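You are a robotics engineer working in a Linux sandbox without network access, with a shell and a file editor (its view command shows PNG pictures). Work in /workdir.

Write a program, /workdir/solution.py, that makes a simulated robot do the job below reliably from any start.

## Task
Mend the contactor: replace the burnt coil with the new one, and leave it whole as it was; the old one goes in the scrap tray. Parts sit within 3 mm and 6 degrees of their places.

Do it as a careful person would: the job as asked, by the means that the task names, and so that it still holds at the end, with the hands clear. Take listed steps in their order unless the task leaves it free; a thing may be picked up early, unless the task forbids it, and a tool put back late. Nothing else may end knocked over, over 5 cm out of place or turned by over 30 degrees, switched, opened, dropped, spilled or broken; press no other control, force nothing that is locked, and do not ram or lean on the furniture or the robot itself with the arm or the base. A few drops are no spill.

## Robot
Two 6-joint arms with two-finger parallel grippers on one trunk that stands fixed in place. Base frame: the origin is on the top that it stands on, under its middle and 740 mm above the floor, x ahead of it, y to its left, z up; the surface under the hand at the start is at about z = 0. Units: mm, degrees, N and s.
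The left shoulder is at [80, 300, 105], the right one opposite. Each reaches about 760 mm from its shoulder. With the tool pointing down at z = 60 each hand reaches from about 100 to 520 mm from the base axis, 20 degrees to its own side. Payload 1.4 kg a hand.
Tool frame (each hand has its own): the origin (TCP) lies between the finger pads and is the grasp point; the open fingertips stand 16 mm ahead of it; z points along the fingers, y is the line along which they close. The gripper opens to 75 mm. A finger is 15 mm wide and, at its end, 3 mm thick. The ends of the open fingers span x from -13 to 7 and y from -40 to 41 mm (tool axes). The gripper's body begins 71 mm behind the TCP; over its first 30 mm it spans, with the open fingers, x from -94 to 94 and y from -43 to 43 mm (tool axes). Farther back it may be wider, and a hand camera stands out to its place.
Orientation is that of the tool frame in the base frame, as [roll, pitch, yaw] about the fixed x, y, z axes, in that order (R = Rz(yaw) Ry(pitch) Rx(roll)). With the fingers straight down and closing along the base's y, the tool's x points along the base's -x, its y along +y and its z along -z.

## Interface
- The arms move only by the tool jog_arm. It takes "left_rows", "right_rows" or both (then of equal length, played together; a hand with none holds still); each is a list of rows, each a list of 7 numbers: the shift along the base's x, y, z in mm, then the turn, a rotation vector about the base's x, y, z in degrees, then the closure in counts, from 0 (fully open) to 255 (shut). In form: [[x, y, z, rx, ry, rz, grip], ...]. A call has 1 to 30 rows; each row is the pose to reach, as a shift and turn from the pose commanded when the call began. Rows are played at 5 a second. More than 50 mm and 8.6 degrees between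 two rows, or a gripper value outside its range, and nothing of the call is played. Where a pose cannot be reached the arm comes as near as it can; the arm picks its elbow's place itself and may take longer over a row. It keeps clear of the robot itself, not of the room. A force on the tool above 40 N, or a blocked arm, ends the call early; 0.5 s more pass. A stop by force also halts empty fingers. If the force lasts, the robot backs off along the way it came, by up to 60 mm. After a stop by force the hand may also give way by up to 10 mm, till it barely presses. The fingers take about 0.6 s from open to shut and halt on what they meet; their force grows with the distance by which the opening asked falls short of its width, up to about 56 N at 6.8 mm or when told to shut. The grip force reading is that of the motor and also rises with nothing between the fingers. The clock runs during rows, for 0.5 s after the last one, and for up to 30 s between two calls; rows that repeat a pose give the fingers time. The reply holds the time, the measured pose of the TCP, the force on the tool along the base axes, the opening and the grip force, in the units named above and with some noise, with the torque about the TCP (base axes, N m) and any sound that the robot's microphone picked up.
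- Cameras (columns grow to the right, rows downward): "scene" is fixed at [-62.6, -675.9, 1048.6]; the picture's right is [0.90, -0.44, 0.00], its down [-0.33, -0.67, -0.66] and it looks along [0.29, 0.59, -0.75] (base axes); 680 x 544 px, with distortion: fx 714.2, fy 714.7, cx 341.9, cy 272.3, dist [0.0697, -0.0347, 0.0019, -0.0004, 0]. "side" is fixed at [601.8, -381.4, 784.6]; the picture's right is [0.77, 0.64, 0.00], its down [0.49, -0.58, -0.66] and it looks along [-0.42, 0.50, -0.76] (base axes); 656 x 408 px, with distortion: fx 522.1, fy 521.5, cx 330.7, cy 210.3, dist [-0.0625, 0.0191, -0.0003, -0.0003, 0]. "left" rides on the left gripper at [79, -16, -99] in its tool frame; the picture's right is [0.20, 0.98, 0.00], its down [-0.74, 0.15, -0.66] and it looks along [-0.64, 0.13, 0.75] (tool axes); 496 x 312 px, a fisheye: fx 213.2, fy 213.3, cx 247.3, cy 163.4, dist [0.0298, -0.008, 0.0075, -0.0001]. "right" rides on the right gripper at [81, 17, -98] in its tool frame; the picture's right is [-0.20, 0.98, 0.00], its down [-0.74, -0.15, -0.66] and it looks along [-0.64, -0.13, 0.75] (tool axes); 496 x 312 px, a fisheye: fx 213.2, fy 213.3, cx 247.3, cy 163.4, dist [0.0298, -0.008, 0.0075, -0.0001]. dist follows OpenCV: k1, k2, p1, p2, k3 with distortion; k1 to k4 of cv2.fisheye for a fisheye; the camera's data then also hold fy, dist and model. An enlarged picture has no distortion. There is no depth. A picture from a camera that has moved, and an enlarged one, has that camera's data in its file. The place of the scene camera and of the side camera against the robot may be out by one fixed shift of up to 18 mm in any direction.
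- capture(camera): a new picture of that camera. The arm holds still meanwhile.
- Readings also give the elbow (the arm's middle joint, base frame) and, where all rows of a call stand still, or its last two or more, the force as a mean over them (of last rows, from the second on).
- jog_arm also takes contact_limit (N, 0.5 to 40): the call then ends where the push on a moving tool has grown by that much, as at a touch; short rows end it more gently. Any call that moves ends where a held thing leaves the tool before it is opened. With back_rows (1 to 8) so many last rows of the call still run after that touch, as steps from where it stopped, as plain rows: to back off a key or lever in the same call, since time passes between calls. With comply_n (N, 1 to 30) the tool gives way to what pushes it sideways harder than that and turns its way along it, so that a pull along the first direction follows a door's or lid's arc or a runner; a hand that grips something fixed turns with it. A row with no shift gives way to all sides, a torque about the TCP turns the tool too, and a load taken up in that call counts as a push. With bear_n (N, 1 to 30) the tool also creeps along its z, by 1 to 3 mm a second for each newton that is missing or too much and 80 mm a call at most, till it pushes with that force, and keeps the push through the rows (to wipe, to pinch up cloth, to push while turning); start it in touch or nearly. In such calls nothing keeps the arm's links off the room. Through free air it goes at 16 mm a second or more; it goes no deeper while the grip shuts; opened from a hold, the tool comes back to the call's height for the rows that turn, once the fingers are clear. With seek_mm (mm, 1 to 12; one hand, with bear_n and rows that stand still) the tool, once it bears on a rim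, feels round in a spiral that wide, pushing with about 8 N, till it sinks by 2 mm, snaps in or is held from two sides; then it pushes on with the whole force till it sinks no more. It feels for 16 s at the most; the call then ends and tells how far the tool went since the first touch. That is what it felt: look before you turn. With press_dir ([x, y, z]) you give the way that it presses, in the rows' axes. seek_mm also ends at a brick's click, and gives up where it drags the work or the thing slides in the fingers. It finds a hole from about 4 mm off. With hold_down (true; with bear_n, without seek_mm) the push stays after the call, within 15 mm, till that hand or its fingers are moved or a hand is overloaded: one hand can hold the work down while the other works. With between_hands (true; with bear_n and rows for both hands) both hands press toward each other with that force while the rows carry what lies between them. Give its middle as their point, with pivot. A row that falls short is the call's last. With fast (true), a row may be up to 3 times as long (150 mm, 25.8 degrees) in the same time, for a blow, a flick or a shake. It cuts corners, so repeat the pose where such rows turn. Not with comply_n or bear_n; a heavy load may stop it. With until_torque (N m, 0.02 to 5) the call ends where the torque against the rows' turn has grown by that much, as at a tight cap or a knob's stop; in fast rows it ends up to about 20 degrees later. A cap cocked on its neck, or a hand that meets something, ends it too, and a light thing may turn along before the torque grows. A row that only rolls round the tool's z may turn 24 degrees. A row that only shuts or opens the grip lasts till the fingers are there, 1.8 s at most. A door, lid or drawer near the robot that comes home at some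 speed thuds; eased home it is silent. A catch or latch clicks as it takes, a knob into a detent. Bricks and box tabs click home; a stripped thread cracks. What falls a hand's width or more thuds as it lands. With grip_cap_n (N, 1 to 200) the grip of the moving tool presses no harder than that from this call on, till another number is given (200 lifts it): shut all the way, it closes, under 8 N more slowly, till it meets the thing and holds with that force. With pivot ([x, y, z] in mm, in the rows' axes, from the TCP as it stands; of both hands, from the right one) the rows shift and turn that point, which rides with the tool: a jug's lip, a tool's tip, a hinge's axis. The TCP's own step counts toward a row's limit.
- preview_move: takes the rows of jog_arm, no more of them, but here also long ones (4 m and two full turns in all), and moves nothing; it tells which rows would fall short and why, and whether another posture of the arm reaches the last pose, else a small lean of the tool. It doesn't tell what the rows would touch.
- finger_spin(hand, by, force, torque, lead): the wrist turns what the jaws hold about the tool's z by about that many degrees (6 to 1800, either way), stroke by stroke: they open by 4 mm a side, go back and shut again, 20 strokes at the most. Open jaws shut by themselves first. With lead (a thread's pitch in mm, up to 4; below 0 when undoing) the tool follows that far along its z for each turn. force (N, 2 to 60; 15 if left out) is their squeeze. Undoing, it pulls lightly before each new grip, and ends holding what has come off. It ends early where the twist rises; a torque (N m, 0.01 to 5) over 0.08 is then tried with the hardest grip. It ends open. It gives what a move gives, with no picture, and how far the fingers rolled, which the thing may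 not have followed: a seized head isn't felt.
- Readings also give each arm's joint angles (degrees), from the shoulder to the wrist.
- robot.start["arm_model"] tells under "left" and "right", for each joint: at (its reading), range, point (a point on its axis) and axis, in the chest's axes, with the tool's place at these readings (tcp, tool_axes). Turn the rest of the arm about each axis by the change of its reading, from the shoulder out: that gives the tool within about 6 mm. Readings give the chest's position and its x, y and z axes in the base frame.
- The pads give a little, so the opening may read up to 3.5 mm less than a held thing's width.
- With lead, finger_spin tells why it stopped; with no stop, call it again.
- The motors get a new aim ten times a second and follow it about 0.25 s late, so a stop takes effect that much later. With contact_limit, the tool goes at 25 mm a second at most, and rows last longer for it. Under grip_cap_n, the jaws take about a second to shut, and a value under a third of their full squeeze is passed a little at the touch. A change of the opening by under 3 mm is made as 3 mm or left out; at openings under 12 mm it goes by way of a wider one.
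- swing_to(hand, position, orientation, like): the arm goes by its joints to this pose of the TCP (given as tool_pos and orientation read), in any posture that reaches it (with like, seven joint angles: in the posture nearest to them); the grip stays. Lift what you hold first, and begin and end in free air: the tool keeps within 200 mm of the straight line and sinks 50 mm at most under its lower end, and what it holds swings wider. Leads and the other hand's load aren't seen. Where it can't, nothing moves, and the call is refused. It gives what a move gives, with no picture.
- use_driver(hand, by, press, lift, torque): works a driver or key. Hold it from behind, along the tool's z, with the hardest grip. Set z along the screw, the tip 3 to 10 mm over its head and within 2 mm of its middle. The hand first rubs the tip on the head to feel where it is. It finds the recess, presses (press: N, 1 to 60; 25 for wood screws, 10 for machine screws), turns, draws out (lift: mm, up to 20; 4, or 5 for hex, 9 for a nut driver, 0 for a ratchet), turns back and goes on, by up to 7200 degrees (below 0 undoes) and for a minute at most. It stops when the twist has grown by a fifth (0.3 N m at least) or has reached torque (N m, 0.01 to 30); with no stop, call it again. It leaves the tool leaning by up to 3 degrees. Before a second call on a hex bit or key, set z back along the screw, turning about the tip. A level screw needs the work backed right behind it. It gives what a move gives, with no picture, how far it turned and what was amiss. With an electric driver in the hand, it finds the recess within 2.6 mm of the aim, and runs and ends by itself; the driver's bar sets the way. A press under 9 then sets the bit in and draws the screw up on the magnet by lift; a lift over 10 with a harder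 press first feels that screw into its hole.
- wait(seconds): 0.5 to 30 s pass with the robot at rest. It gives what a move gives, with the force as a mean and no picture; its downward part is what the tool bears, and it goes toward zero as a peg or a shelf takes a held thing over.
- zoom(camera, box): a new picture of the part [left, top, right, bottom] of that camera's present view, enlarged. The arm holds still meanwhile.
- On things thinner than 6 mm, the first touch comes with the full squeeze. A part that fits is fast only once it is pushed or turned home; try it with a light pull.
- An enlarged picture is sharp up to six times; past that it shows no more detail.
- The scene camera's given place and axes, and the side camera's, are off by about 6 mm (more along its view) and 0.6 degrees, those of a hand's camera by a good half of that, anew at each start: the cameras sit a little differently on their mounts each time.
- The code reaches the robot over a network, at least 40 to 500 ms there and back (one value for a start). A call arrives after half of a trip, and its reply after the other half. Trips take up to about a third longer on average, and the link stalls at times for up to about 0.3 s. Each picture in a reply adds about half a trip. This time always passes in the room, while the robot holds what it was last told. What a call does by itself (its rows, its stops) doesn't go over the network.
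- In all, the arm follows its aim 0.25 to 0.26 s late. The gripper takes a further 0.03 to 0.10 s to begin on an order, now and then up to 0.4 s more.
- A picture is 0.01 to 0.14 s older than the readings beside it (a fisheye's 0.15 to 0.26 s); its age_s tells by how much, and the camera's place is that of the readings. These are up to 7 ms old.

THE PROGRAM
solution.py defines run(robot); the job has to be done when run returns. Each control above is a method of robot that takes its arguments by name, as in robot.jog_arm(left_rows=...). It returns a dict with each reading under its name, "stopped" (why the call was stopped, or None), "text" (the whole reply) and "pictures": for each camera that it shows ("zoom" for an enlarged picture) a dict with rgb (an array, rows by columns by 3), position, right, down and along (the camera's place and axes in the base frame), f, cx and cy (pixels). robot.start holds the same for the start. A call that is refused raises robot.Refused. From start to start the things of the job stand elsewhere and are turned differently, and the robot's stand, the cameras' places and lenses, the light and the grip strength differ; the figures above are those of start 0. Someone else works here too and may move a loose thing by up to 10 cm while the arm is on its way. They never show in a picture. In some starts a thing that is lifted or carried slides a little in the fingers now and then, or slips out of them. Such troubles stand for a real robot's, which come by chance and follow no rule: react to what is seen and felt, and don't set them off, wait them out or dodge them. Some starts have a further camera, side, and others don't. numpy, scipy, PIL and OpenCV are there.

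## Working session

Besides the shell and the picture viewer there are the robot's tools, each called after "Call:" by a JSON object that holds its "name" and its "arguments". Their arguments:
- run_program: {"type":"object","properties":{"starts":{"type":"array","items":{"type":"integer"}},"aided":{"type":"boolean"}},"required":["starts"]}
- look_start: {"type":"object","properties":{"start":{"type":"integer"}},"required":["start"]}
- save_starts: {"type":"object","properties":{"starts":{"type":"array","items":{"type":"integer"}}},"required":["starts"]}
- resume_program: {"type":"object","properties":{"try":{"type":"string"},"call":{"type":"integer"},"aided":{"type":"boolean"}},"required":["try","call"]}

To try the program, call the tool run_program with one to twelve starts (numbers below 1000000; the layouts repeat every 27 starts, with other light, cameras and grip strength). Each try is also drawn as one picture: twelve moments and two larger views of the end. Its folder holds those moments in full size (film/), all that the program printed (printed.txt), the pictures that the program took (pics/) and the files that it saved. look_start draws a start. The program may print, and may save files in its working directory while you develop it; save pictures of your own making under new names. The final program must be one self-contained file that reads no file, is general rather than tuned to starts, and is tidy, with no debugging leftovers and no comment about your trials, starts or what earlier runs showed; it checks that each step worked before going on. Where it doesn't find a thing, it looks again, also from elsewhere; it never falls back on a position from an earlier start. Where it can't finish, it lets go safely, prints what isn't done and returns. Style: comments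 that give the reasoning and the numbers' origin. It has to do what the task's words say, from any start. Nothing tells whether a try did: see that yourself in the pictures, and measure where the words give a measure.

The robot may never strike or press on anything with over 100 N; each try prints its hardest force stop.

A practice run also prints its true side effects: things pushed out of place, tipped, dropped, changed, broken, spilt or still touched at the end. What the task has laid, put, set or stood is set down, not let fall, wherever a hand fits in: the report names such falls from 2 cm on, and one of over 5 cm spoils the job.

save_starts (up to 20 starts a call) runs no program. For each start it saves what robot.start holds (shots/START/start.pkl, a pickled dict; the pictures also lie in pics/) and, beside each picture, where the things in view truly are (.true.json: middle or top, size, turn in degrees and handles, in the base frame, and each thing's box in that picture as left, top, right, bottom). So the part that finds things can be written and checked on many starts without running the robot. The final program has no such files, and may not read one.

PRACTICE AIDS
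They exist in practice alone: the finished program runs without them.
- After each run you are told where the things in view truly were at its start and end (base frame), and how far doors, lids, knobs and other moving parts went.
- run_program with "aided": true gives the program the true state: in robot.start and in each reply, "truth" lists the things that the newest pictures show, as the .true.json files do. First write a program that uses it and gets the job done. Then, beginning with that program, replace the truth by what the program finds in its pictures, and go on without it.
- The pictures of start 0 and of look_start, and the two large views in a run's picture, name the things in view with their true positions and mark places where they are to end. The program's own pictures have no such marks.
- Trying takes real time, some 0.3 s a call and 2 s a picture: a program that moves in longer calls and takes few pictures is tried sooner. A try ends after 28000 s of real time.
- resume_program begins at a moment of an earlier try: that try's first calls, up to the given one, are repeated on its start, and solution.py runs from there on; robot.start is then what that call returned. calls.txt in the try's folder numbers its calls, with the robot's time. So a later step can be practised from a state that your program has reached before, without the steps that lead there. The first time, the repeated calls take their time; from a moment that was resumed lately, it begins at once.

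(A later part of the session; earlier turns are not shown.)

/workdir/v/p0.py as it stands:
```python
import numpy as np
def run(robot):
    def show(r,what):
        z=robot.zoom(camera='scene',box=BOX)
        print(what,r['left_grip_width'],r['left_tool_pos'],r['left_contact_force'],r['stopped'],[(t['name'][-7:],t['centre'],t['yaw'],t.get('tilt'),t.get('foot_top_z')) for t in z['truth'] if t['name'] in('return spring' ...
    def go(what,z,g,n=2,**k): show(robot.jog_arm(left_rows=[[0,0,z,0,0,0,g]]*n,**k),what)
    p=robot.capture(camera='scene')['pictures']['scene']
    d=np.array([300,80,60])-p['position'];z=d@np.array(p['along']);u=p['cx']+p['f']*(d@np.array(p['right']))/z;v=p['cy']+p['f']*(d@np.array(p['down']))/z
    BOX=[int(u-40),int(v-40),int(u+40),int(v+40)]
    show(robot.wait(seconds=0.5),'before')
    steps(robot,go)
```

Call:
{"name": "resume_program", "arguments": {"try": "050_start1026", "call": 310, "aided": true}}

```text
start 1026: the program ran to its end; ended at 514 s after 9 calls; force stops 0; side effects: none; picture: runs/057_start1026/film.png
truly, at the start (base frame, mm): new coil middle [371.0, 173.0, 16.0], turned 78.0 degrees; contactor cover middle [300.0, 80.0, 69.0], turned -90.0 degrees; scrap tray top [285.0, -127.0, 3.0], turned -109.0 degrees; scrap tray middle [285.0, -127.0, 18.0], turned -109.0 degrees; leaflet middle [567.0, 107.0, 133.0], turned -88.0 degrees; green coil middle [150.0, -380.0, 25.0], turned 9.0 degrees
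truly, at the end (base frame, mm): new coil middle [301.0, 79.0, 36.0], turned 90.0 degrees; return spring middle [301.0, 80.0, 58.0], turned -94.0 degrees; contact carrier middle [300.0, 80.0, 79.0], turned -90.0 degrees; contactor cover middle [337.0, 435.0, 45.0], turned -59.0 degrees; burnt coil middle [285.0, -122.0, 20.0], turned -149.0 degrees; scrap tray top [285.0, -127.0, 3.0], turned -109.0 degrees; green coil middle [150.0, -380.0, 25.0], turned 9.0 degrees; scrap tray middle [285.0, -127.0, 18.0], turned -109.0 degrees; leaflet middle [567.0, 107.0, 133.0], turned -88.0 degrees
before 39.6 [300.5, 84.8, 91.8] [0.1, 0.0, -2.1] None [('ew coil', [301.0, 79.0, 36.0], 90.0, 0, [20.0, 51.0]), (' spring', [301.0, 80.0, 58.0], -94.0, 0, [48.0, 68.0]), ('carrier', [300.0, 80.0, 80.0], -90.0, 3, [53.0, 107.0])]
down 4 39.6 [301.2, 83.9, 91.8] [2.1, -2.1, 2.6] None [('ew coil', [301.0, 79.0, 36.0], 90.0, 0, [20.0, 51.0]), (' spring', [301.0, 79.0, 59.0], -94.0, 2, [48.0, 69.0]), ('carrier', [301.0, 79.0, 80.0], -90.0, 3, [53.0, 106.0])]
down 4 39.6 [301.2, 83.8, 91.6] [1.1, -1.3, 5.7] None [('ew coil', [301.0, 79.0, 36.0], 90.0, 0, [20.0, 51.0]), (' spring', [301.0, 79.0, 59.0], -94.0, 2, [48.0, 70.0]), ('carrier', [301.0, 79.0, 80.0], -90.0, 3, [53.0, 106.0])]
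open 60 59.6 [301.3, 84.2, 91.8] [-0.1, 0.2, -0.2] None [('ew coil', [301.0, 79.0, 36.0], 90.0, 0, [20.0, 51.0]), (' spring', [301.0, 80.0, 58.0], -94.0, 0, [48.0, 68.0]), ('carrier', [300.0, 80.0, 79.0], -90.0, 0, [54.0, 104.0])]
```

```bash
cd /workdir && cp v/final49.py solution.py
```

```text
(no output)
```

```bash
cd /workdir && sed -i "s/,'new coil')/)/" v/p0.py && cp v/p0.py solution.py; cat >> solution.py <<'EOF'
def steps(robot,go):
    go('rest',0,255,8);go('open 60',0,51)
EOF
```

```text
(no output)
```

Call:
{"name": "resume_program", "arguments": {"try": "050_start1026", "call": 310, "aided": true}}

```text
start 1026: the program ran to its end; ended at 514 s after 7 calls; force stops 0; side effects: none; picture: runs/058_start1026/film.png
truly, at the start (base frame, mm): new coil middle [371.0, 173.0, 16.0], turned 78.0 degrees; contactor cover middle [300.0, 80.0, 69.0], turned -90.0 degrees; scrap tray top [285.0, -127.0, 3.0], turned -109.0 degrees; scrap tray middle [285.0, -127.0, 18.0], turned -109.0 degrees; leaflet middle [567.0, 107.0, 133.0], turned -88.0 degrees; green coil middle [150.0, -380.0, 25.0], turned 9.0 degrees
truly, at the end (base frame, mm): new coil middle [301.0, 79.0, 36.0], turned 90.0 degrees; return spring middle [301.0, 80.0, 58.0], turned -94.0 degrees; contact carrier middle [300.0, 80.0, 79.0], turned -90.0 degrees; contactor cover middle [337.0, 435.0, 45.0], turned -59.0 degrees; burnt coil middle [285.0, -122.0, 20.0], turned -149.0 degrees; scrap tray top [285.0, -127.0, 3.0], turned -109.0 degrees; green coil middle [150.0, -380.0, 25.0], turned 9.0 degrees; scrap tray middle [285.0, -127.0, 18.0], turned -109.0 degrees; leaflet middle [567.0, 107.0, 133.0], turned -88.0 degrees
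before 39.6 [300.5, 84.8, 91.8] [0.1, 0.0, -2.1] None [(' spring', [301.0, 80.0, 58.0], -94.0, 0, [48.0, 68.0]), ('carrier', [300.0, 80.0, 80.0], -90.0, 3, [53.0, 107.0])]
rest 39.6 [300.5, 84.8, 91.8] [-0.1, -0.1, -1.9] None [(' spring', [301.0, 80.0, 58.0], -94.0, 0, [48.0, 68.0]), ('carrier', [300.0, 80.0, 80.0], -90.0, 3, [53.0, 107.0])]
open 60 59.6 [300.5, 84.8, 91.9] [0.3, 0.3, -0.3] None [(' spring', [301.0, 80.0, 58.0], -94.0, 0, [48.0, 68.0]), ('carrier', [300.0, 80.0, 79.0], -90.0, 0, [54.0, 104.0])]
```

```bash
cd /workdir && cp v/p0.py solution.py; cat >> solution.py <<'EOF'
def steps(robot,go):
    go('cap 2',0,255,4,grip_cap_n=2);go('open 60',0,51)
EOF
```

```text
(no output)
```

Call:
{"name": "resume_program", "arguments": {"try": "050_start1026", "call": 310, "aided": true}}

```text
start 1026: the program ran to its end; ended at 513 s after 7 calls; force stops 0; side effects: none; picture: runs/059_start1026/film.png
truly, at the start (base frame, mm): new coil middle [371.0, 173.0, 16.0], turned 78.0 degrees; contactor cover middle [300.0, 80.0, 69.0], turned -90.0 degrees; scrap tray top [285.0, -127.0, 3.0], turned -109.0 degrees; scrap tray middle [285.0, -127.0, 18.0], turned -109.0 degrees; leaflet middle [567.0, 107.0, 133.0], turned -88.0 degrees; green coil middle [150.0, -380.0, 25.0], turned 9.0 degrees
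truly, at the end (base frame, mm): new coil middle [301.0, 79.0, 36.0], turned 90.0 degrees; return spring middle [301.0, 80.0, 58.0], turned -94.0 degrees; contact carrier middle [300.0, 79.0, 79.0], turned -90.0 degrees; contactor cover middle [337.0, 435.0, 45.0], turned -59.0 degrees; burnt coil middle [285.0, -122.0, 20.0], turned -149.0 degrees; scrap tray top [285.0, -127.0, 3.0], turned -109.0 degrees; green coil middle [150.0, -380.0, 25.0], turned 9.0 degrees; scrap tray middle [285.0, -127.0, 18.0], turned -109.0 degrees; leaflet middle [567.0, 107.0, 133.0], turned -88.0 degrees
before 39.6 [300.5, 84.8, 91.8] [0.1, 0.0, -2.1] None [(' spring', [301.0, 80.0, 58.0], -94.0, 0, [48.0, 68.0]), ('carrier', [300.0, 80.0, 80.0], -90.0, 3, [53.0, 107.0])]
cap 2 40.0 [300.4, 84.7, 91.9] [0.0, -0.1, -1.9] None [(' spring', [301.0, 80.0, 58.0], -94.0, 0, [48.0, 68.0]), ('carrier', [300.0, 80.0, 80.0], -90.0, 3, [53.0, 107.0])]
open 60 60.1 [300.5, 84.8, 91.9] [0.3, 0.3, -0.3] None [(' spring', [301.0, 80.0, 58.0], -94.0, 0, [48.0, 68.0]), ('carrier', [300.0, 79.0, 79.0], -90.0, 0, [54.0, 104.0])]
```

```bash
cd /workdir && cp v/p0.py solution.py; cat >> solution.py <<'EOF'
def steps(robot,go):
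    go('open 43',0,109);go('open 60',0,51)
EOF
```

```text
(no output)
```

Call:
{"name": "resume_program", "arguments": {"try": "050_start1026", "call": 310, "aided": true}}

```text
start 1026: the program ran to its end; ended at 512 s after 7 calls; force stops 0; side effects: none; picture: runs/060_start1026/film.png
truly, at the start (base frame, mm): new coil middle [371.0, 173.0, 16.0], turned 78.0 degrees; contactor cover middle [300.0, 80.0, 69.0], turned -90.0 degrees; scrap tray top [285.0, -127.0, 3.0], turned -109.0 degrees; scrap tray middle [285.0, -127.0, 18.0], turned -109.0 degrees; leaflet middle [567.0, 107.0, 133.0], turned -88.0 degrees; green coil middle [150.0, -380.0, 25.0], turned 9.0 degrees
truly, at the end (base frame, mm): new coil middle [301.0, 79.0, 36.0], turned 90.0 degrees; return spring middle [301.0, 80.0, 58.0], turned -94.0 degrees; contact carrier middle [300.0, 80.0, 79.0], turned -90.0 degrees; contactor cover middle [337.0, 435.0, 45.0], turned -59.0 degrees; burnt coil middle [285.0, -122.0, 20.0], turned -149.0 degrees; scrap tray top [285.0, -127.0, 3.0], turned -109.0 degrees; green coil middle [150.0, -380.0, 25.0], turned 9.0 degrees; scrap tray middle [285.0, -127.0, 18.0], turned -109.0 degrees; leaflet middle [567.0, 107.0, 133.0], turned -88.0 degrees
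before 39.6 [300.5, 84.8, 91.8] [0.1, 0.0, -2.1] None [(' spring', [301.0, 80.0, 58.0], -94.0, 0, [48.0, 68.0]), ('carrier', [300.0, 80.0, 80.0], -90.0, 3, [53.0, 107.0])]
open 43 42.7 [300.5, 84.8, 91.9] [0.1, -0.3, -0.8] None [(' spring', [301.0, 80.0, 58.0], -94.0, 0, [48.0, 68.0]), ('carrier', [300.0, 80.0, 79.0], -90.0, 0, [54.0, 104.0])]
open 60 59.6 [300.6, 84.8, 91.9] [0.3, 0.3, -0.2] None [(' spring', [301.0, 80.0, 58.0], -94.0, 0, [48.0, 68.0]), ('carrier', [300.0, 80.0, 79.0], -90.0, 0, [54.0, 104.0])]
```

```bash
cd /workdir && cp v/p0.py solution.py; cat >> solution.py <<'EOF'
def steps(robot,go):
    go('down 6',-6,255);go('cap 2',0,255,4,grip_cap_n=2);go('open 60',0,51)
EOF
```

```text
(no output)
```

Call:
{"name": "resume_program", "arguments": {"try": "050_start1026", "call": 310, "aided": true}}

```text
start 1026: the program ran to its end; ended at 514 s after 9 calls; force stops 0; side effects: none; picture: runs/061_start1026/film.png
truly, at the start (base frame, mm): new coil middle [371.0, 173.0, 16.0], turned 78.0 degrees; contactor cover middle [300.0, 80.0, 69.0], turned -90.0 degrees; scrap tray top [285.0, -127.0, 3.0], turned -109.0 degrees; scrap tray middle [285.0, -127.0, 18.0], turned -109.0 degrees; leaflet middle [567.0, 107.0, 133.0], turned -88.0 degrees; green coil middle [150.0, -380.0, 25.0], turned 9.0 degrees
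truly, at the end (base frame, mm): new coil middle [301.0, 79.0, 36.0], turned 90.0 degrees; return spring middle [301.0, 79.0, 58.0], turned -94.0 degrees; contact carrier middle [300.0, 79.0, 79.0], turned -90.0 degrees; contactor cover middle [337.0, 435.0, 45.0], turned -59.0 degrees; burnt coil middle [285.0, -122.0, 20.0], turned -149.0 degrees; scrap tray top [285.0, -127.0, 3.0], turned -109.0 degrees; green coil middle [150.0, -380.0, 25.0], turned 9.0 degrees; scrap tray middle [285.0, -127.0, 18.0], turned -109.0 degrees; leaflet middle [567.0, 107.0, 133.0], turned -88.0 degrees
before 39.6 [300.5, 84.8, 91.8] [0.1, 0.0, -2.1] None [(' spring', [301.0, 80.0, 58.0], -94.0, 0, [48.0, 68.0]), ('carrier', [300.0, 80.0, 80.0], -90.0, 3, [53.0, 107.0])]
down 6 39.6 [301.0, 83.9, 91.7] [2.0, -2.1, 3.6] None [(' spring', [301.0, 79.0, 59.0], -94.0, 2, [48.0, 69.0]), ('carrier', [300.0, 79.0, 80.0], -90.0, 2, [53.0, 106.0])]
cap 2 39.8 [301.1, 84.2, 91.5] [2.3, 0.2, 3.2] None [(' spring', [301.0, 79.0, 59.0], -94.0, 2, [48.0, 69.0]), ('carrier', [300.0, 79.0, 80.0], -90.0, 2, [53.0, 106.0])]
open 60 59.8 [301.2, 84.4, 91.6] [-0.1, 0.2, -0.1] None [(' spring', [301.0, 79.0, 58.0], -94.0, 0, [48.0, 68.0]), ('carrier', [300.0, 79.0, 79.0], -90.0, 0, [54.0, 104.0])]
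```

```bash
cd /workdir && cp v/final49.py solution.py
```

```text
(no output)
```

```bash
cd /workdir && cmp solution.py v/final49.py && echo same; ls runs | tail -15; ls runs/050_start1012 runs/050_start1018; wc -l src/*.py
```

```text
same
050_start1023
050_start1026
050_start52
050_start53
051_start1026
052_start1026
053_start1026
054_start1026
055_start1026
056_start1026
057_start1026
058_start1026
059_start1026
060_start1026
061_start1026
runs/050_start1012:
calls.txt
film.png
printed.txt
solution.py

runs/050_start1018:
calls.txt
film.png
printed.txt
solution.py
   225 src/a_geometry.py
   113 src/b_models.py
   231 src/c_vision.py
    76 src/d_kinematics.py
   324 src/e_hand.py
   361 src/f_bench.py
   333 src/g_planner.py
   613 src/h_job.py
  2276 total
```

View /workdir/runs/050_start1012/film.png

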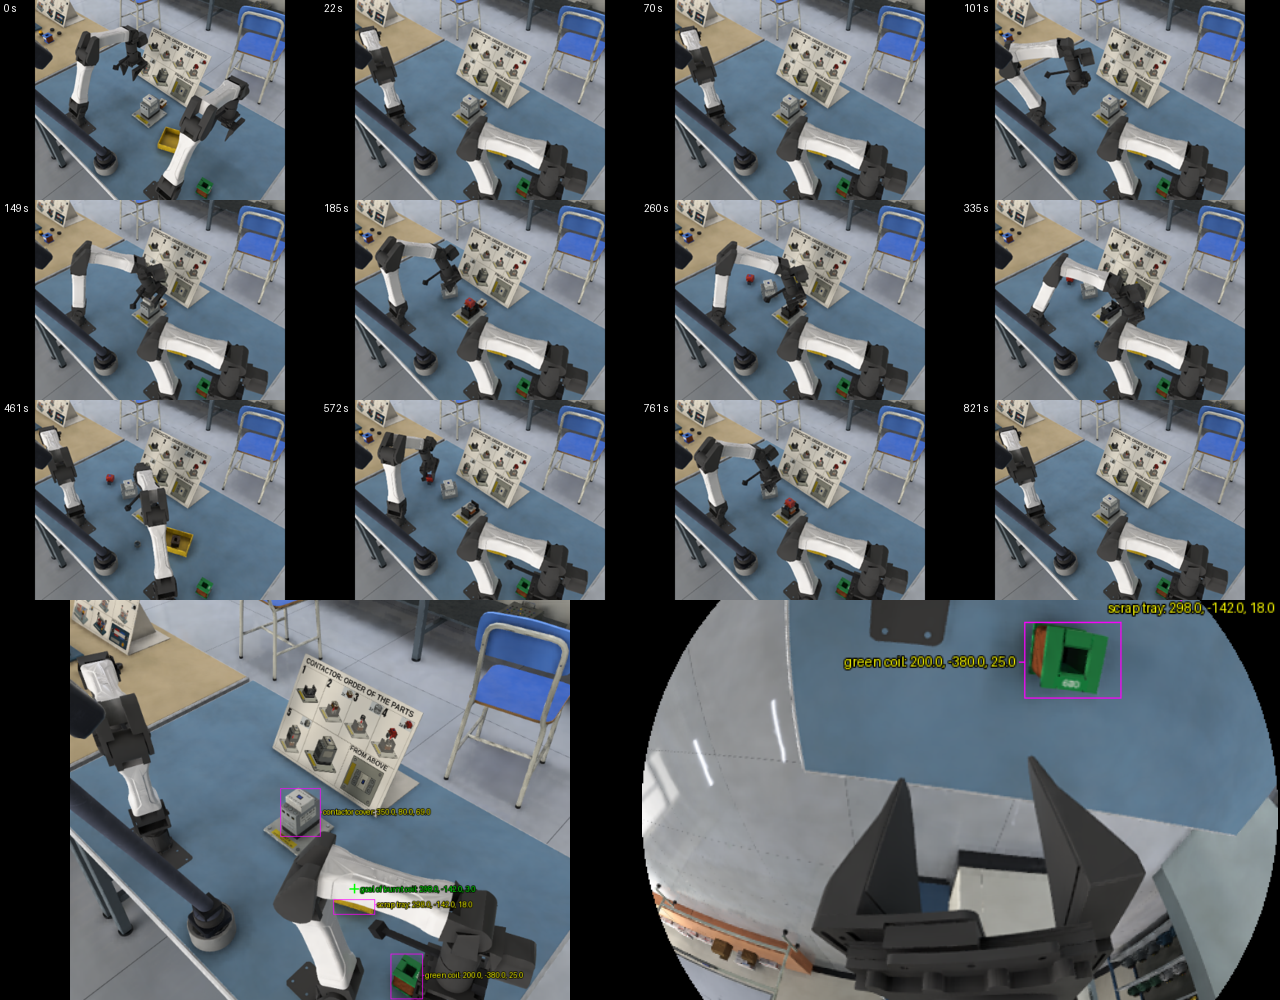

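View /workdir/runs/050_start1018/film.png

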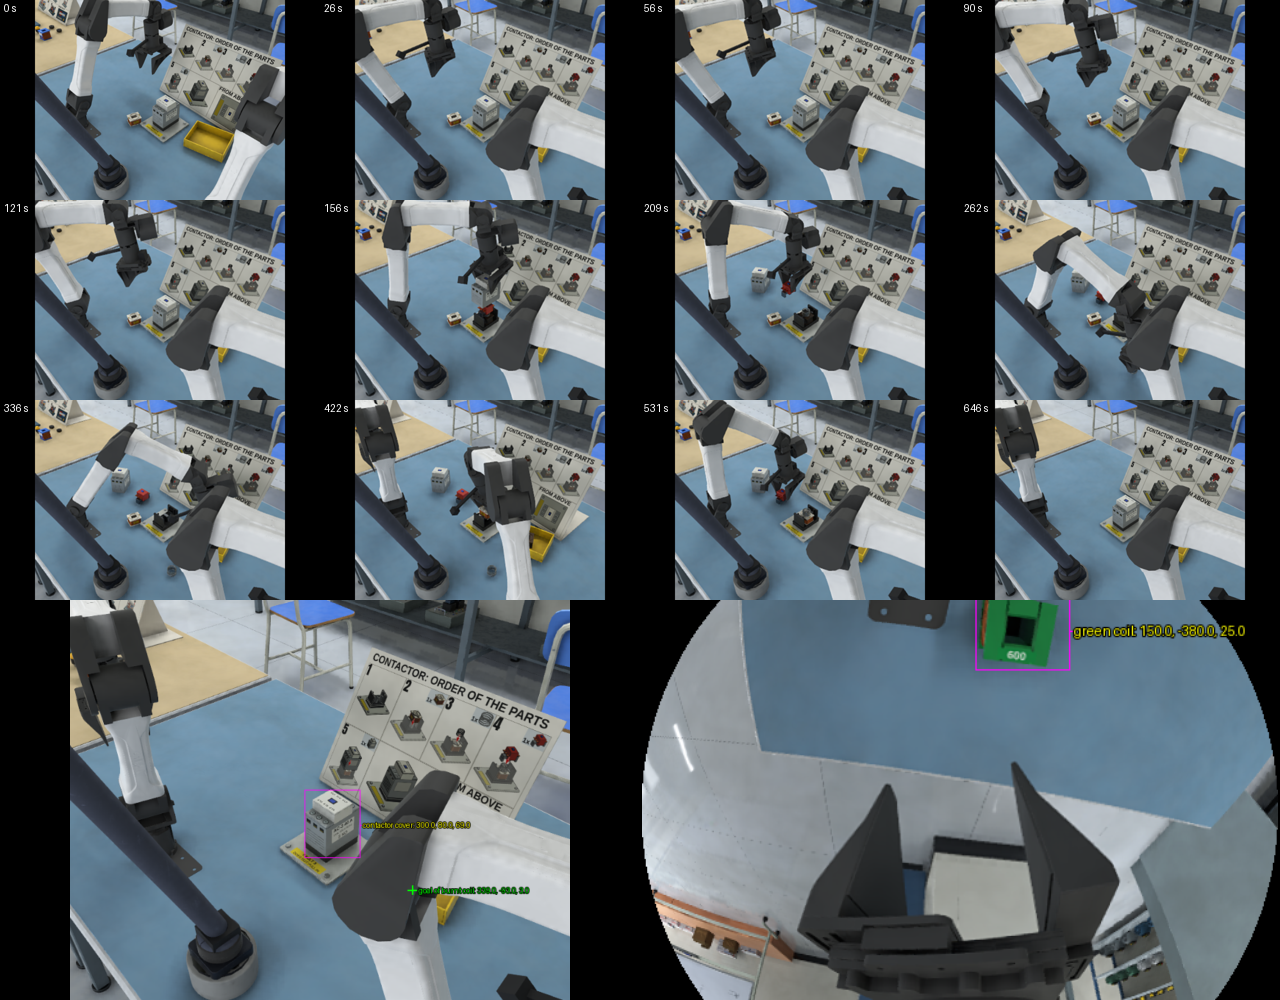

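```bash
cd /workdir && cat src/h_job.py | head -330
```

```text
# ----------------------------------------------------------------------------------------------
# The job.
# ----------------------------------------------------------------------------------------------

# Lookouts of the left hand (mirrored for the right): position, pitch, yaw. The first three are over 5 cm
# above the contactor and short of the leaflet, wherever those stand. At the last a hand waits, swung aside.
LOOKOUTS = [((220, 300, 165), 0, -25), ((230, 150, 190), 8, -10), ((220, 190, 185), 8, -60),
            ((340, 300, 200), 15, -55), ((210, 360, 165), 0, 35), ((120, 440, 165), 0, 70)]


def gap_between(shape, A, B):
    """How far the corners of a shape at A are from those at B: sideways at its foot, and in height."""
    foot = np.array([(x, y, 0) for x in (shape.low[0], shape.high[0]) for y in (shape.low[1], shape.high[1])])
    gap = apply(A, foot) - apply(B, foot)
    return np.linalg.norm(gap[:, :2], axis=1).max(), gap[:, 2].mean()


def travelled(shape, A, B):
    """The longest way that a corner of the shape goes from pose A to pose B."""
    return np.linalg.norm(apply(A, shape.hull) - apply(B, shape.hull), axis=1).max()


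class Job:
    def __init__(self, robot):
        self.robot = robot
        self.hands = [Hand(robot, "left", 1), Hand(robot, "right", -1)]
        self.bench = Bench()
        self.planner = Planner(self.bench, self.hands)
        self.busy = None  # the hand that is away from where it waits
        self.way_up = None  # while that hand is down among things: the height from which it came
        self.fast = False  # whether the cover has been pressed home
        self.shaken = False  # whether the parts in the contactor may have been knocked since they were last seen
        self.failures = 0  # troubles since a part was last put somewhere
        self.rearranged = []  # the parts moved aside, and the shoves, since a part last got to its place

    @property
    def load(self):
        return self.busy and self.busy.load

    # -- getting about

    def lookout(self, hand, k):
        (x, y, z), pitch, yaw = LOOKOUTS[k]
        return hand.within_limits(hand.arm.joints(aimed((x, hand.side * y, z), pitch, hand.side * yaw)), 3)

    def travel(self, hand, q):
        """Takes a hand to a posture in free air. Only one hand is out over the work at a time."""
        if self.busy is not hand:
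            self.withdraw()
        self.busy = hand
        if np.abs(q - hand.q).max() > 1:
            hand.follow(self.planner.route(hand, q), 32)

    def withdraw(self):
        if self.busy:
            self.travel(self.busy, self.lookout(self.busy, -1))
        self.busy = None

    def back_out(self, hand):
        if self.way_up is not None:
            hand.rise(self.way_up)
        self.way_up = None

    def get_clear(self, hand):
        """A part can slide down in the fingers, so the hand rises till the part is seen to hang in free air."""
        for extra in (4, 10, 16, 22):  # a loaded arm can stay a centimetre under its command
            lack = self.planner.lacking(hand)
            if not lack:
                return
            hand.rise(hand.tool[2, 3] + lack + extra)
            self.look(hand)
        raise Trouble(f"the {hand.load.name} does not get clear")

    def carry(self, hand, q):
        """Takes the load to a posture. Before the way narrows it is looked at; returns False if it has slid."""
        path, hold = self.planner.route(hand, q), hand.hold
        roomy = np.flatnonzero(np.linalg.norm((hand.tool_at(path) - hand.tool_at(q))[:, :3, 3], axis=1) > 70)
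        if len(roomy) > 4:
            hand.follow(path[:roomy[-1] + 1], 14)
            path = path[roomy[-1] + 1:]
            self.look(hand)
            if travelled(hand.load.shape, hold, hand.hold) > 6:
                return False
        hand.follow(path, 14)
        return True

    # -- looking

    def look(self, hand, thing=None, freedom=STANDING, needed=FAIR):
        """One close view: corrects the hand by the base, and measures its load and this thing anew.

        Returns whether the thing is where it should be; if not, it is no longer known.
        """
        bench, load = self.bench, hand.load
        with_base = (thing is None and load is None) or size((hand.tool[:3, 3] - bench.base.middle)[:2]) < 70
        points = [apply(bench.base.T, BASE.hull)] if with_base else []
        points += [apply(thing.T, thing.shape.hull)] if thing else []
        points += [apply(hand.tool @ hand.hold, load.shape.hull)] if load else []
        view = hand.zoom(np.vstack(points))
        if load:
            self.check_load(hand, view)
        if with_base and not self.take_bearings(hand, view) and thing is None:
            return False
        if thing:
            fit = bench.measure(hand, view, thing, thing.T, freedom)
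            if fit.count < 60 and fit.quality <= FAIR:
                return thing.known  # it is hidden from here, which tells nothing
            thing.known = fit.quality > needed
            if not thing.known:
                return False
            hand.believe(fit)
            thing.T = fit.place
        return True

    def take_bearings(self, hand, view):
        """Corrects the hand by the base. Returns whether that was found.

        It is bolted down, so if it does not show at its place, the hand is farther off than it knew.
        Then all that was learned about its errors is doubted again, and a wider view is searched.
        """
        base, learned = self.bench.base, (hand.error, hand.doubt)
        fit = self.bench.measure(hand, view, base, base.T, FIXED)
        if fit.quality <= GOOD:
            hand.doubt = hand.doubt + np.diag(ERROR_SPREAD ** 2.0)
            view = hand.zoom(box_about(base.middle, 170, 60))
            hand.believe(self.bench.measure(hand, view, base, base.T, FIXED))
            fit = self.bench.measure(hand, view, base, base.T, FIXED)  # now with the right edges hidden
            if fit.quality <= SURE:
                hand.error, hand.doubt = learned
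                return False
        hand.believe(fit)
        return True

    def check_load(self, hand, view):
        """Measures how the part sits in the fingers. It can slide along the pads and turn between them."""
        part, best = hand.load, None
        scene = hand.in_front()[:1] + [(shape, inv(hand.camera) @ T) for shape, T in self.bench.scene()]
        # It mostly slides down. Flat faces can also slide sideways, by up to half their width.
        slides = product((0,) if part.round else (0, 14, -14, 28, -28), (0, 10, 20))
        guesses = [(0, 0, (1.5, 0.7, 1.5, 1.5, 2, 1.5))] + [(*slide, (6, 1, 6, 3, 10, 3)) for slide in slides]
        for aside, down, spread in guesses:
            guess = inv(hand.camera) @ raised(hand.tool @ shift(aside, 0, 0) @ hand.hold, -down)
            fit = Fit(view, part.shape, guess, spread, scene, inv(hand.hold) @ shift(*PAD))
            if not (aside or down) and fit.count < 60 and fit.quality <= GOOD:
                return  # it is hidden from the camera, which tells nothing
            hold = hand.mount @ fit.T
            on_pads = part.bulk[0].distance(apply(inv(hold), [PAD]))[0] < 11  # the fingertips reach 10 mm past that
            if on_pads and fit.quality > (SURE if aside else GOOD) and fit.beats(best):
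                best = fit
                # A fit that comes back to the last one is right, even where grey on grey makes it faint.
                if fit.quality > SURE or travelled(part.shape, hold, hand.hold) < 1.2:
                    break
        if best is None:
            raise Trouble(f"the {part.name} is not seen in the fingers")
        hand.hold = hand.mount @ best.T

    def prepare(self):
        """Lifts the hands from where they start, finds each camera's place on its hand and swings them aside."""
        for hand in (hand for hand in self.hands if hand.mount is hand.listed_mount):
            way = line(hand.read, hand.arm.forward(self.lookout(hand, 0)))
            hand.follow(hand.within_limits(hand.arm.joints(way)), 32)
            for k in (0, 4, 5):
                self.travel(hand, self.lookout(hand, k))
                if hand.find_mount():
                    break
            else:
                raise Trouble(f"the {hand.name} camera does not show the fingers")
            hand.open(NARROW)
            self.withdraw()

    def survey(self):
        """Finds the contactor and the leaflet, and charts the bare mat."""
        bench = self.bench
        fits = sorted(filter(None, map(self.find_contactor, self.hands)), key=lambda found: -found[1].quality)
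        if not fits:
            raise Trouble("the contactor was not found")
        gap = between(fits[0][1].place, fits[-1][1].place)
        if size(gap[:3]) > 120 or size(gap[3:]) > 20:  # more than the hands' errors can make
            fits, gap = fits[:1], np.zeros(6)
        # Each hand errs in its own way. The room's frame is laid halfway, and both hands are tied to it.
        middle = moved(fits[0][1].place, gap / 2)
        bench.base.put_at(shift(*middle[:2, 3], 0) @ spin(0, 0, heading(middle)))
        for hand, fit in fits:
            hand.believe(fit)
            hand.anchor(bench.base.T @ spin(0, 0, -heading(fit.place)) @ shift(*-fit.place[:2, 3], 0))
        for part in (bench.old, bench.spring, bench.carrier, bench.cover):
            part.put_at(bench.seat(part))
        bench.sights.clear()
        self.look_round((0, 1))
        # The robot's own mast stands where the readings put it, which is a little off in the room's frame.
        offsets = [hand.tool_at(q) - hand.arm.forward(q) for hand in self.hands for q in [self.lookout(hand, 1)]]
        bench.stand.T = shift(*np.mean(offsets, axis=0)[:2, 3], 0)
        bench.place_leaflet()

    def find_contactor(self, hand):
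        """Its fault label, 18 x 80 mm of yellow, gives it away; so do the leaflet's drawings, till they are fitted."""
        bench, whole = self.bench, Thing("contactor", WHOLE)
        for k in range(3):
            self.travel(hand, self.lookout(hand, k))
            bench.glance(hand)
            labels = [patch.mean(0) for patch in bench.yellow_patches(8) if 15 < len(patch) < 250]
            for label in sorted(labels, key=size)[:4]:
                fit = bench.recognise(hand, whole, label, 80, bench.lies(whole, label))
                if fit:
                    return hand, fit
        return None

    def go_and_see(self, hand, k):
        """Takes a hand to a lookout, unless something stands there, and corrects it by the base."""
        q = self.lookout(hand, k)
        if min(self.planner.body_room(hand, q[None])[0],
               self.planner.room(apply(hand.tool_at(q), finger_points(NARROW))).min()) < 15:
            return False
        self.travel(hand, q)
        if hand.width > NARROW + 5:
            hand.open(NARROW)
        if hand.faces(self.bench.base.middle):
            self.look(hand)
        return True

    def look_round(self, lookouts):
        """Adds the sights from these lookouts to the chart, and returns its odd patches."""
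        for hand, k in product(self.hands, lookouts):
            if self.go_and_see(hand, k):
                self.bench.glance(hand)
        return self.bench.chart()

    def pick_out(self, hand, thing, centre, reach, thorough=True):
        """Whether the hand, as it stands, finds the thing near this point."""
        lists = self.bench.lies(thing, centre)
        lists = lists if thorough else [next(lists)]
        fit = hand.faces(centre) and self.bench.recognise(hand, thing, centre, reach, lists)
        if fit:
            hand.believe(fit)
            # The shapes look the same after a half turn, so the heading that is nearer to the old one is kept.
            flip = thing.T is not None and thing.shape is not SPRING and abs(heading(inv(fit.place) @ thing.T)) > 90
            thing.put_at(fit.place @ spin(0, 0, 180 * flip))
        return bool(fit)

    def seek(self, thing, centre, reach, views, thorough=True):
        """Looks for the thing near a point from so many of the lookouts that see it best."""
        def hindrance(choice):
            """How far off and how slanting the sight is; being hidden counts as a metre more."""
            hand, k = choice
            room = inv(hand.tool_at(self.lookout(hand, k)) @ hand.mount)
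            X = apply(room, box_about(centre, 25, 30))
            depth = np.maximum(X[:, 2], 1)
            scene = [(finger_shape(NARROW), inv(hand.mount))] + [(shape, room @ T) for shape, T in self.bench.scene()]
            hidden = ~hand.lens.shows(X) | (trace(scene, X / depth[:, None])[0] < depth - 40)
            return np.mean((X ** 2).sum(1) / depth + 1000 * hidden)
        for hand, k in sorted(product(self.hands, range(len(LOOKOUTS) - 1)), key=hindrance):
            if views and self.go_and_see(hand, k):
                if self.pick_out(hand, thing, centre, reach, thorough):
                    return True
                views -= 1
        return False

    def find(self, thing):
        """Whether a thing is found where it was last, or else at an odd patch of the chart, from ever more lookouts."""
        bench = self.bench
        if thing.T is not None:
            centre = thing.middle * (1, 1, 0)
            if self.busy and self.pick_out(self.busy, thing, centre, 75) or self.seek(thing, centre, 110, views=1):
                return True
            bench.sights.clear()
        for lookouts, views in (((), 1) if bench.sights else ((0, 1), 1)), ((2, 3, 4), 2):
            centres = self.look_round(lookouts)
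            if thing.T is not None:
                # No patch shows next to the table's edge, in the tray or the contactor, or against the leaflet's ends.
                centres += [near.middle * (1, 1, 0) for near in (thing, bench.base, bench.tray) if near.T is not None]
                centres += list(apply(bench.leaflet.T, [(-80, y, 0) for y in both(235)]))
            centres.sort(key=lambda centre: size(centre - (bench.base if thing.T is None else thing).middle))
            # What has not been handled yet stands upright; the rest may have fallen over.
            modes = (False,) if thing.T is None else (False, True)
            if any(self.seek(thing, centre, 55, views, thorough) for thorough in modes for centre in centres):
                bench.chart()
                return True
        bench.sights.clear()
        return False

    # -- taking and putting

    def is_in(self, part, place):
        """Whether the part, as last seen, is in this place."""
        bench = self.bench
        if not part.known or place == "tray" and bench.tray.T is None:
            return False
        if place == "seat":
            gap = between(part.like(bench.seat(part), part.T), part.T)
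            return size(gap[:2]) < 2.6 and abs(gap[2]) < 1.6 and size(gap[3:]) < 4.5  # 3 mm and 6 degrees are asked
        if place == "tray":
            x, y, _ = apply(inv(bench.tray.T), part.middle)
            return abs(x) < 58 and abs(y) < 43 and part.heights.min() < TRAY_FLOOR + 5  # its walls are at 66 and 51
        clear = bench.base.distance(apply(part.T, part.skin)).min() > 0 and not self.is_in(part, "tray")
        return clear and part.heights.min() < 7

    def way_round(self, part, place):
        """Where no grip brings the part towards its place: one that moves it, or what crowds it or its place, aside.

        First the chart is drawn anew, as a thing that has been pushed unnoticed is on it a second time.
        """
        bench = self.bench
        if len(self.rearranged) > 10:
            raise Trouble(f"no way is found for the {part.name}")
        others = [other for other in bench.parts if other is not part and self.is_in(other, "table")]
        for thing in [bench.tray, *others]:
            thing.known = False
            self.find(thing)
            thing.known = True  # if it is too far out to show well, the close look before its next use will tell
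        bench.sights.clear()
        self.look_round((0, 1))
        crowded = part, {"seat": bench.base, "tray": bench.tray}.get(place, part)
        gaps = {other: min(thing.distance(apply(other.T, other.skin)).min() for thing in crowded) for other in others}
        near = [other for other in sorted(others, key=gaps.get) if gaps[other] < 65]  # nearer than they would be put
        # None is moved a second time before a shove has been tried.
        aside = [which for which in [part, *near] if self.rearranged.count(which) <= self.rearranged.count("shove")]
        grip = self.planner.taking(dict.fromkeys([(part, place), *product(aside, ["table"])]))
        self.rearranged.append(grip[0] if grip else "shove")
        return grip

    def steer(self, hand, part, now, goal, tolerance):
        """Looks and corrects till now() is within tolerance of goal(); both are poses of this part.

        The joints stick and slip by some tenths of a millimetre, so this is a matter of trying till it fits.
        """
        for attempt in range(12):
            if not self.look(hand, None if hand.load else part, SEATED):
                raise Trouble("the work is not seen")
            sideways, height = gap_between(part.shape, now(), goal())
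            if sideways < tolerance * (1 + attempt / 8) and -1 - attempt / 8 < height < 1 + tolerance:
```

```bash
cd /workdir && sed -n 330,620p src/h_job.py
```

```text
            if sideways < tolerance * (1 + attempt / 8) and -1 - attempt / 8 < height < 1 + tolerance:
                return
            hand.nudge(goal() @ inv(now()) @ hand.tool, now()[:3, 3])
        raise Trouble("the hand does not settle")

    def take(self, part, place):
        """Grips the part and lifts it into free air. Returns early where it has been moved meanwhile."""
        grip = self.planner.taking([(part, place)]) or self.way_round(part, place)
        if grip is None:
            self.shove(part)
            return
        part, hand, grasp, width, column = grip
        planned, freedom = part.T, STANDING if self.is_in(part, "table") else SEATED
        self.shaken |= freedom is SEATED and not self.is_in(part, "seat")
        self.travel(hand, hand.joints_for(raised(planned @ grasp, column.empty)))
        hand.open(column.opening)

        def target():
            """The grasp keeps the planned heading, which matters where the part is round."""
            return part.like(part.T, planned)
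        if not self.look(hand, part, freedom):
            return
        if part is self.bench.cover:
            part.T = part.T @ self.bench.cover_turn(hand, part.T)
        if part is self.bench.new and self.bench.coil_reversed(hand):
            part.turn_over()
            return
        if gap_between(part.shape, planned, target())[0] > 8:
            return
        hand.straight(raised(target() @ grasp, column.empty))
        self.way_up = hand.tool[2, 3]
        if size(hand.straight(raised(target() @ grasp, 2))[:3]) > 10:
            raise Trouble(f"the fingers met something beside the {part.name}")
        self.steer(hand, part, lambda: hand.tool @ inv(grasp), target, 1.3)
        hand.shut(part.force)
        if abs(hand.width - width) > 4:
            raise Trouble(f"the fingers did not close on the {part.name}")
        hand.load, hand.hold, start = part, inv(hand.tool) @ part.T, hand.tool
        part.put_at(None, known=False)
        self.way_up, self.fast = start[2, 3] + column.loaded, False
        if not hand.pull_out(column.loaded):
            # A part that has been cocked in its guides only jams the more, so it is set back for a new grip.
            hand.straight(start, pace=5, free=False)
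            self.release(hand, column.opening, column.empty)
            raise Trouble(f"the {part.name} does not come free")
        self.way_up = None
        self.look(hand)

    def shove(self, part):
        """Pushes a part out of a corner into which it has fallen. Afterwards it has to be found again."""
        plan = part.heights.min() < 12 and self.planner.shoving(part)  # on the table or on the contactor's plate
        if not plan:
            part.known = False  # it may have been seen wrongly
            raise Trouble(f"no hand can get at the {part.name}")
        (hand, start, rise, push), planned = plan, part.middle
        self.travel(hand, hand.joints_for(raised(start, rise)))
        hand.open(NARROW)
        if not self.look(hand, part) or size(part.middle - planned) > 8:
            return
        start = shift(*part.middle - planned) @ start
        hand.straight(raised(start, rise))
        self.way_up = hand.tool[2, 3]
        if size(hand.straight(start)[:3]) > 10:
            raise Trouble(f"the fingers met something beside the {part.name}")
        part.put_at(push @ part.T, known=False)
        hand.straight(push @ start, pace=4, free=False)
        hand.straight(shift(*0.8 * push[:3, 3]) @ start, free=False)
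        self.back_out(hand)

    def put(self, hand, place):
        """Takes the load to this place, or to a stop on the way, and leaves it there, unless the place has changed."""
        part, bench = hand.load, self.bench
        self.get_clear(hand)
        place, goal, column = self.planner.leaving(hand, place)
        if not self.carry(hand, hand.joints_for(raised(goal, column.loaded) @ inv(hand.hold))):
            return
        if place == "tray":
            planned = bench.tray.T
            if not (self.look(hand, bench.tray, needed=SURE) or self.pick_out(hand, bench.tray, planned[:3, 3], 110)):
                bench.strike_out(planned[:3, 3], 190)  # someone may have moved it by 100 mm
                return
            if gap_between(TRAY, planned, bench.tray.T)[0] > 12:
                return
            goal = bench.tray.T @ inv(planned) @ goal
        elif place == "table":
            self.look(hand)
            if not bench.still_bare(hand, apply(goal, part.shape.middle), part.radius + 10):
                bench.strike_out(apply(goal, part.shape.middle), part.radius)
                return
        self.way_up = (raised(goal, column.loaded) @ inv(hand.hold))[2, 3]
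        if place != "seat":
            self.set_down(hand, goal)
        elif not self.insert(hand, goal, column.loaded):
            return
        self.release(hand, column.opening, column.empty)
        self.look(hand, part, SEATED, SURE if part is bench.spring else FAIR)
        self.failures = 0
        if place != "table":
            self.planner.mishaps.clear()
            self.rearranged.clear()

    def release(self, hand, opening, rise):
        hand.load.put_at(hand.tool @ hand.hold, known=False)
        self.way_up = hand.tool[2, 3] + rise
        hand.open(opening)
        self.back_out(hand)

    def set_down(self, hand, goal):
        """Away from the contactor the table's height is known to about 5 mm, so the last stretch goes by touch."""
        hand.straight(raised(goal, 8) @ inv(hand.hold))
        if not hand.lower(25) or (hand.tool @ hand.hold)[2, 3] > goal[2, 3] + 12:
            self.bench.strike_out(goal[:3, 3], hand.load.radius)
            raise Trouble(f"the {hand.load.name} does not get down to the table")

    def insert(self, hand, seat, top):
        """Lines the part up just over its guides and lets it down. Returns False if what is under it is amiss."""
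        part, bench = hand.load, self.bench

        def now():
            return hand.tool @ hand.hold

        def height():
            return now()[2, 3] - seat[2, 3]
        self.steer(hand, part, now, lambda: raised(part.like(seat, now()), min(height(), top)), 3)
        under = bench.parts[bench.parts.index(part) - 1]
        if self.shaken and under is not bench.old:
            self.shaken = False
            if not (self.look(hand, under, SEATED) and self.is_in(under, "seat")):
                self.way_up = None
                return False
        if part is bench.spring:
            self.tip_in(hand, seat)
            return True
        for attempt in range(4):
            # Each new attempt aims 1 mm aside, in case the pictures mislead.
            goal = shift(*min(attempt, 1) * apply(spin(0, 0, 120 * attempt), (1, 0, 0))) @ seat
            self.steer(hand, part, now, lambda: raised(part.like(goal, now()), part.entry + 2.5), 0.7)
            if hand.lower(height() - part.entry + 3.5):
                hand.feel_round()
            if 8 < height() < part.entry - 1.5:
                hand.straight(raised(part.like(seat, now()), 3) @ inv(hand.hold), pace=5, free=False)
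            hand.lower(height() + 3)
            self.look(hand)
            if part is bench.cover and height() < 8:
                self.press(hand)
                return True
            if height() < 3:
                return True
        self.shaken = True
        raise Trouble(f"the {part.name} stops short of its seat")

    def tip_in(self, hand, seat):
        """The spring has under a millimetre of play in the coil's ring, and neither is chamfered.

        So it is tilted by 9 degrees, which puts its far edge 4.5 mm under its near one. That edge is dipped in
        2.5 mm short of its place and pushed with 3 N against the ring, which centres it. There it is righted.
        """
        part = hand.load
        across = level(hand.tool[:3, 1]) * (1 if hand.slack(hand.q) > 10 else -1)  # or the other way, for the wrist
        away = np.cross(across, UP)
        to_edge = part.shape.high[0] * away
        tilted = turned(part.like(seat, hand.tool @ hand.hold), seat[:3, 3] + to_edge, 9 * across)
        over = shift(*(part.entry + 1.5) * UP - 2.5 * away) @ tilted
        self.steer(hand, part, lambda: hand.tool @ hand.hold, lambda: over, 0.9)
        hand.lower(3, push=4)
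        hand.bear(3 * away - UP)
        T = hand.tool @ hand.hold
        path = [turned(hand.tool, T[:3, 3] + to_edge, -tilt * across) for tilt in np.linspace(0, lean(T), 6)[1:]]
        hand.follow(hand.joints_for(np.array(path)) + hand.leads(3 * away - 3 * UP), pace=4, free=False)
        hand.relax()
        # Stopped by the ring, the soft arm reads about 3 mm too far; with nothing in the way, that push takes it 15.
        if size(between(seat, hand.tool @ hand.hold)[:2]) > 9:
            raise Trouble("the spring has slid over the ring")

    def press(self, hand):
        """Pushes till the cover snaps on, which takes 25 N at most."""
        for force in range(10, 35, 4):
            stop = hand.bear(-force * UP)
            snapped = "snap" in hand.reply["text"]
            if stop or snapped:
                break
        hand.relax()
        if not snapped:
            # The microphone may have missed it. A pull of 4 N is too little to open it again.
            start = hand.tool[2, 3]
            hand.bear(4 * UP)
            hand.relax()
            if hand.tool[2, 3] > start + 2.5:
                raise Trouble("the cover has not snapped on")
        self.fast = True

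    def unload(self):
        """The last resort with a load that can be brought nowhere: it is lowered onto whatever is under it."""
        if self.load:
            hand = self.busy
            for _ in range(25):
                if hand.straight(raised(hand.tool, -12), pace=5, free=False)[2] < -9:
                    break
            hand.relax()
            self.release(hand, hand.width + 13, 2 * hand.load.radius)

    def recover(self):
        """After a trouble: backs out the way the hand came, and finds out whether it still has its load."""
        hand, part = self.busy, self.load
        if hand is None:
            return
        hand.friction = FRICTION  # what was learned while something was in the way is wrong
        hand.relax()
        if part and hand.width < NARROW:
            # It has fallen, so it is now somewhere under the fingertips.
            part.put_at(hand.tool @ hand.hold, known=False)
            part.T = raised(part.T, -min(part.heights.min(), part.heights.max() - hand.tool[2, 3] + 30))
            hand.open(NARROW)
            self.way_up, self.shaken = max(hand.tool[2, 3] + 20, self.way_up or 0, 120), True
        elif not part and hand.grip == 255:
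            hand.open(max(hand.width, 30) + 13)
        self.back_out(hand)
        if self.failures > 4:
            self.unload()

    # -- the order of the work

    def remaining(self):
        """The steps still to do, as (part, place), in the leaflet's order."""
        bench = self.bench
        steps = [(bench.old, "tray")] + [(part, "seat") for part in bench.parts[1:]]
        while steps and self.is_in(*steps[0]) and (steps[0][0] is not bench.cover or self.fast):
            steps.pop(0)
        return steps

    def advance(self):
        """Does the one thing that the state of the bench calls for. Returns whether the job is done."""
        bench = self.bench
        if not bench.leaflet.known:
            self.prepare()
            self.survey()
        lost = [thing for thing in [bench.tray, *bench.parts] if not thing.known and thing is not self.load]
        if lost:
            if self.load:
                self.put(self.busy, "table")
            elif not self.find(lost[0]):
                raise Trouble(f"the {lost[0].name} was not found")
            return False
        steps = self.remaining()
        if not steps:
            self.withdraw()
            return True
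        # Whatever is in the tray or on the contactor out of its turn goes to the table first, from the top down.
        top = max((part for part, _ in steps if part.known and not self.is_in(part, "table")),
                  key=lambda part: (self.is_in(part, "tray"), part.heights.max()), default=steps[0][0])
        part, place = steps[0] if top is steps[0][0] else (top, "table")
        if self.load:
            self.put(self.busy, place if self.load is part and self.failures < 2 else "table")
        else:
            self.take(part, place)
        return False

    def run(self):
        """Eight takes and eight puts do the job; the other rounds are for mishaps."""
        troubles, trouble = (Trouble, self.robot.Refused, np.linalg.LinAlgError), None
        for _ in range(80):
            try:
                if trouble:
                    self.recover()
                trouble = None
                if self.advance():
                    print("The contactor is mended, and the burnt coil is in the scrap tray.")
                    return
            except troubles as error:
                trouble, self.failures = error, self.failures + 1
                self.planner.mishaps.append((self.busy or self.hands[0]).tool)
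                if self.failures > 8:
                    break
        for step in (self.recover, self.unload, self.withdraw):
            try:
                step()
            except troubles as error:
                print(f"Could not clear the hands away: {error}")
        left = ", ".join(f"{part.name} into its {place}" for part, place in self.remaining())
        print(f"Giving up ({trouble or 'too many mishaps'}). Not done: {left or 'clearing the hands away'}.")


def run(robot):
    Job(robot).run()
```

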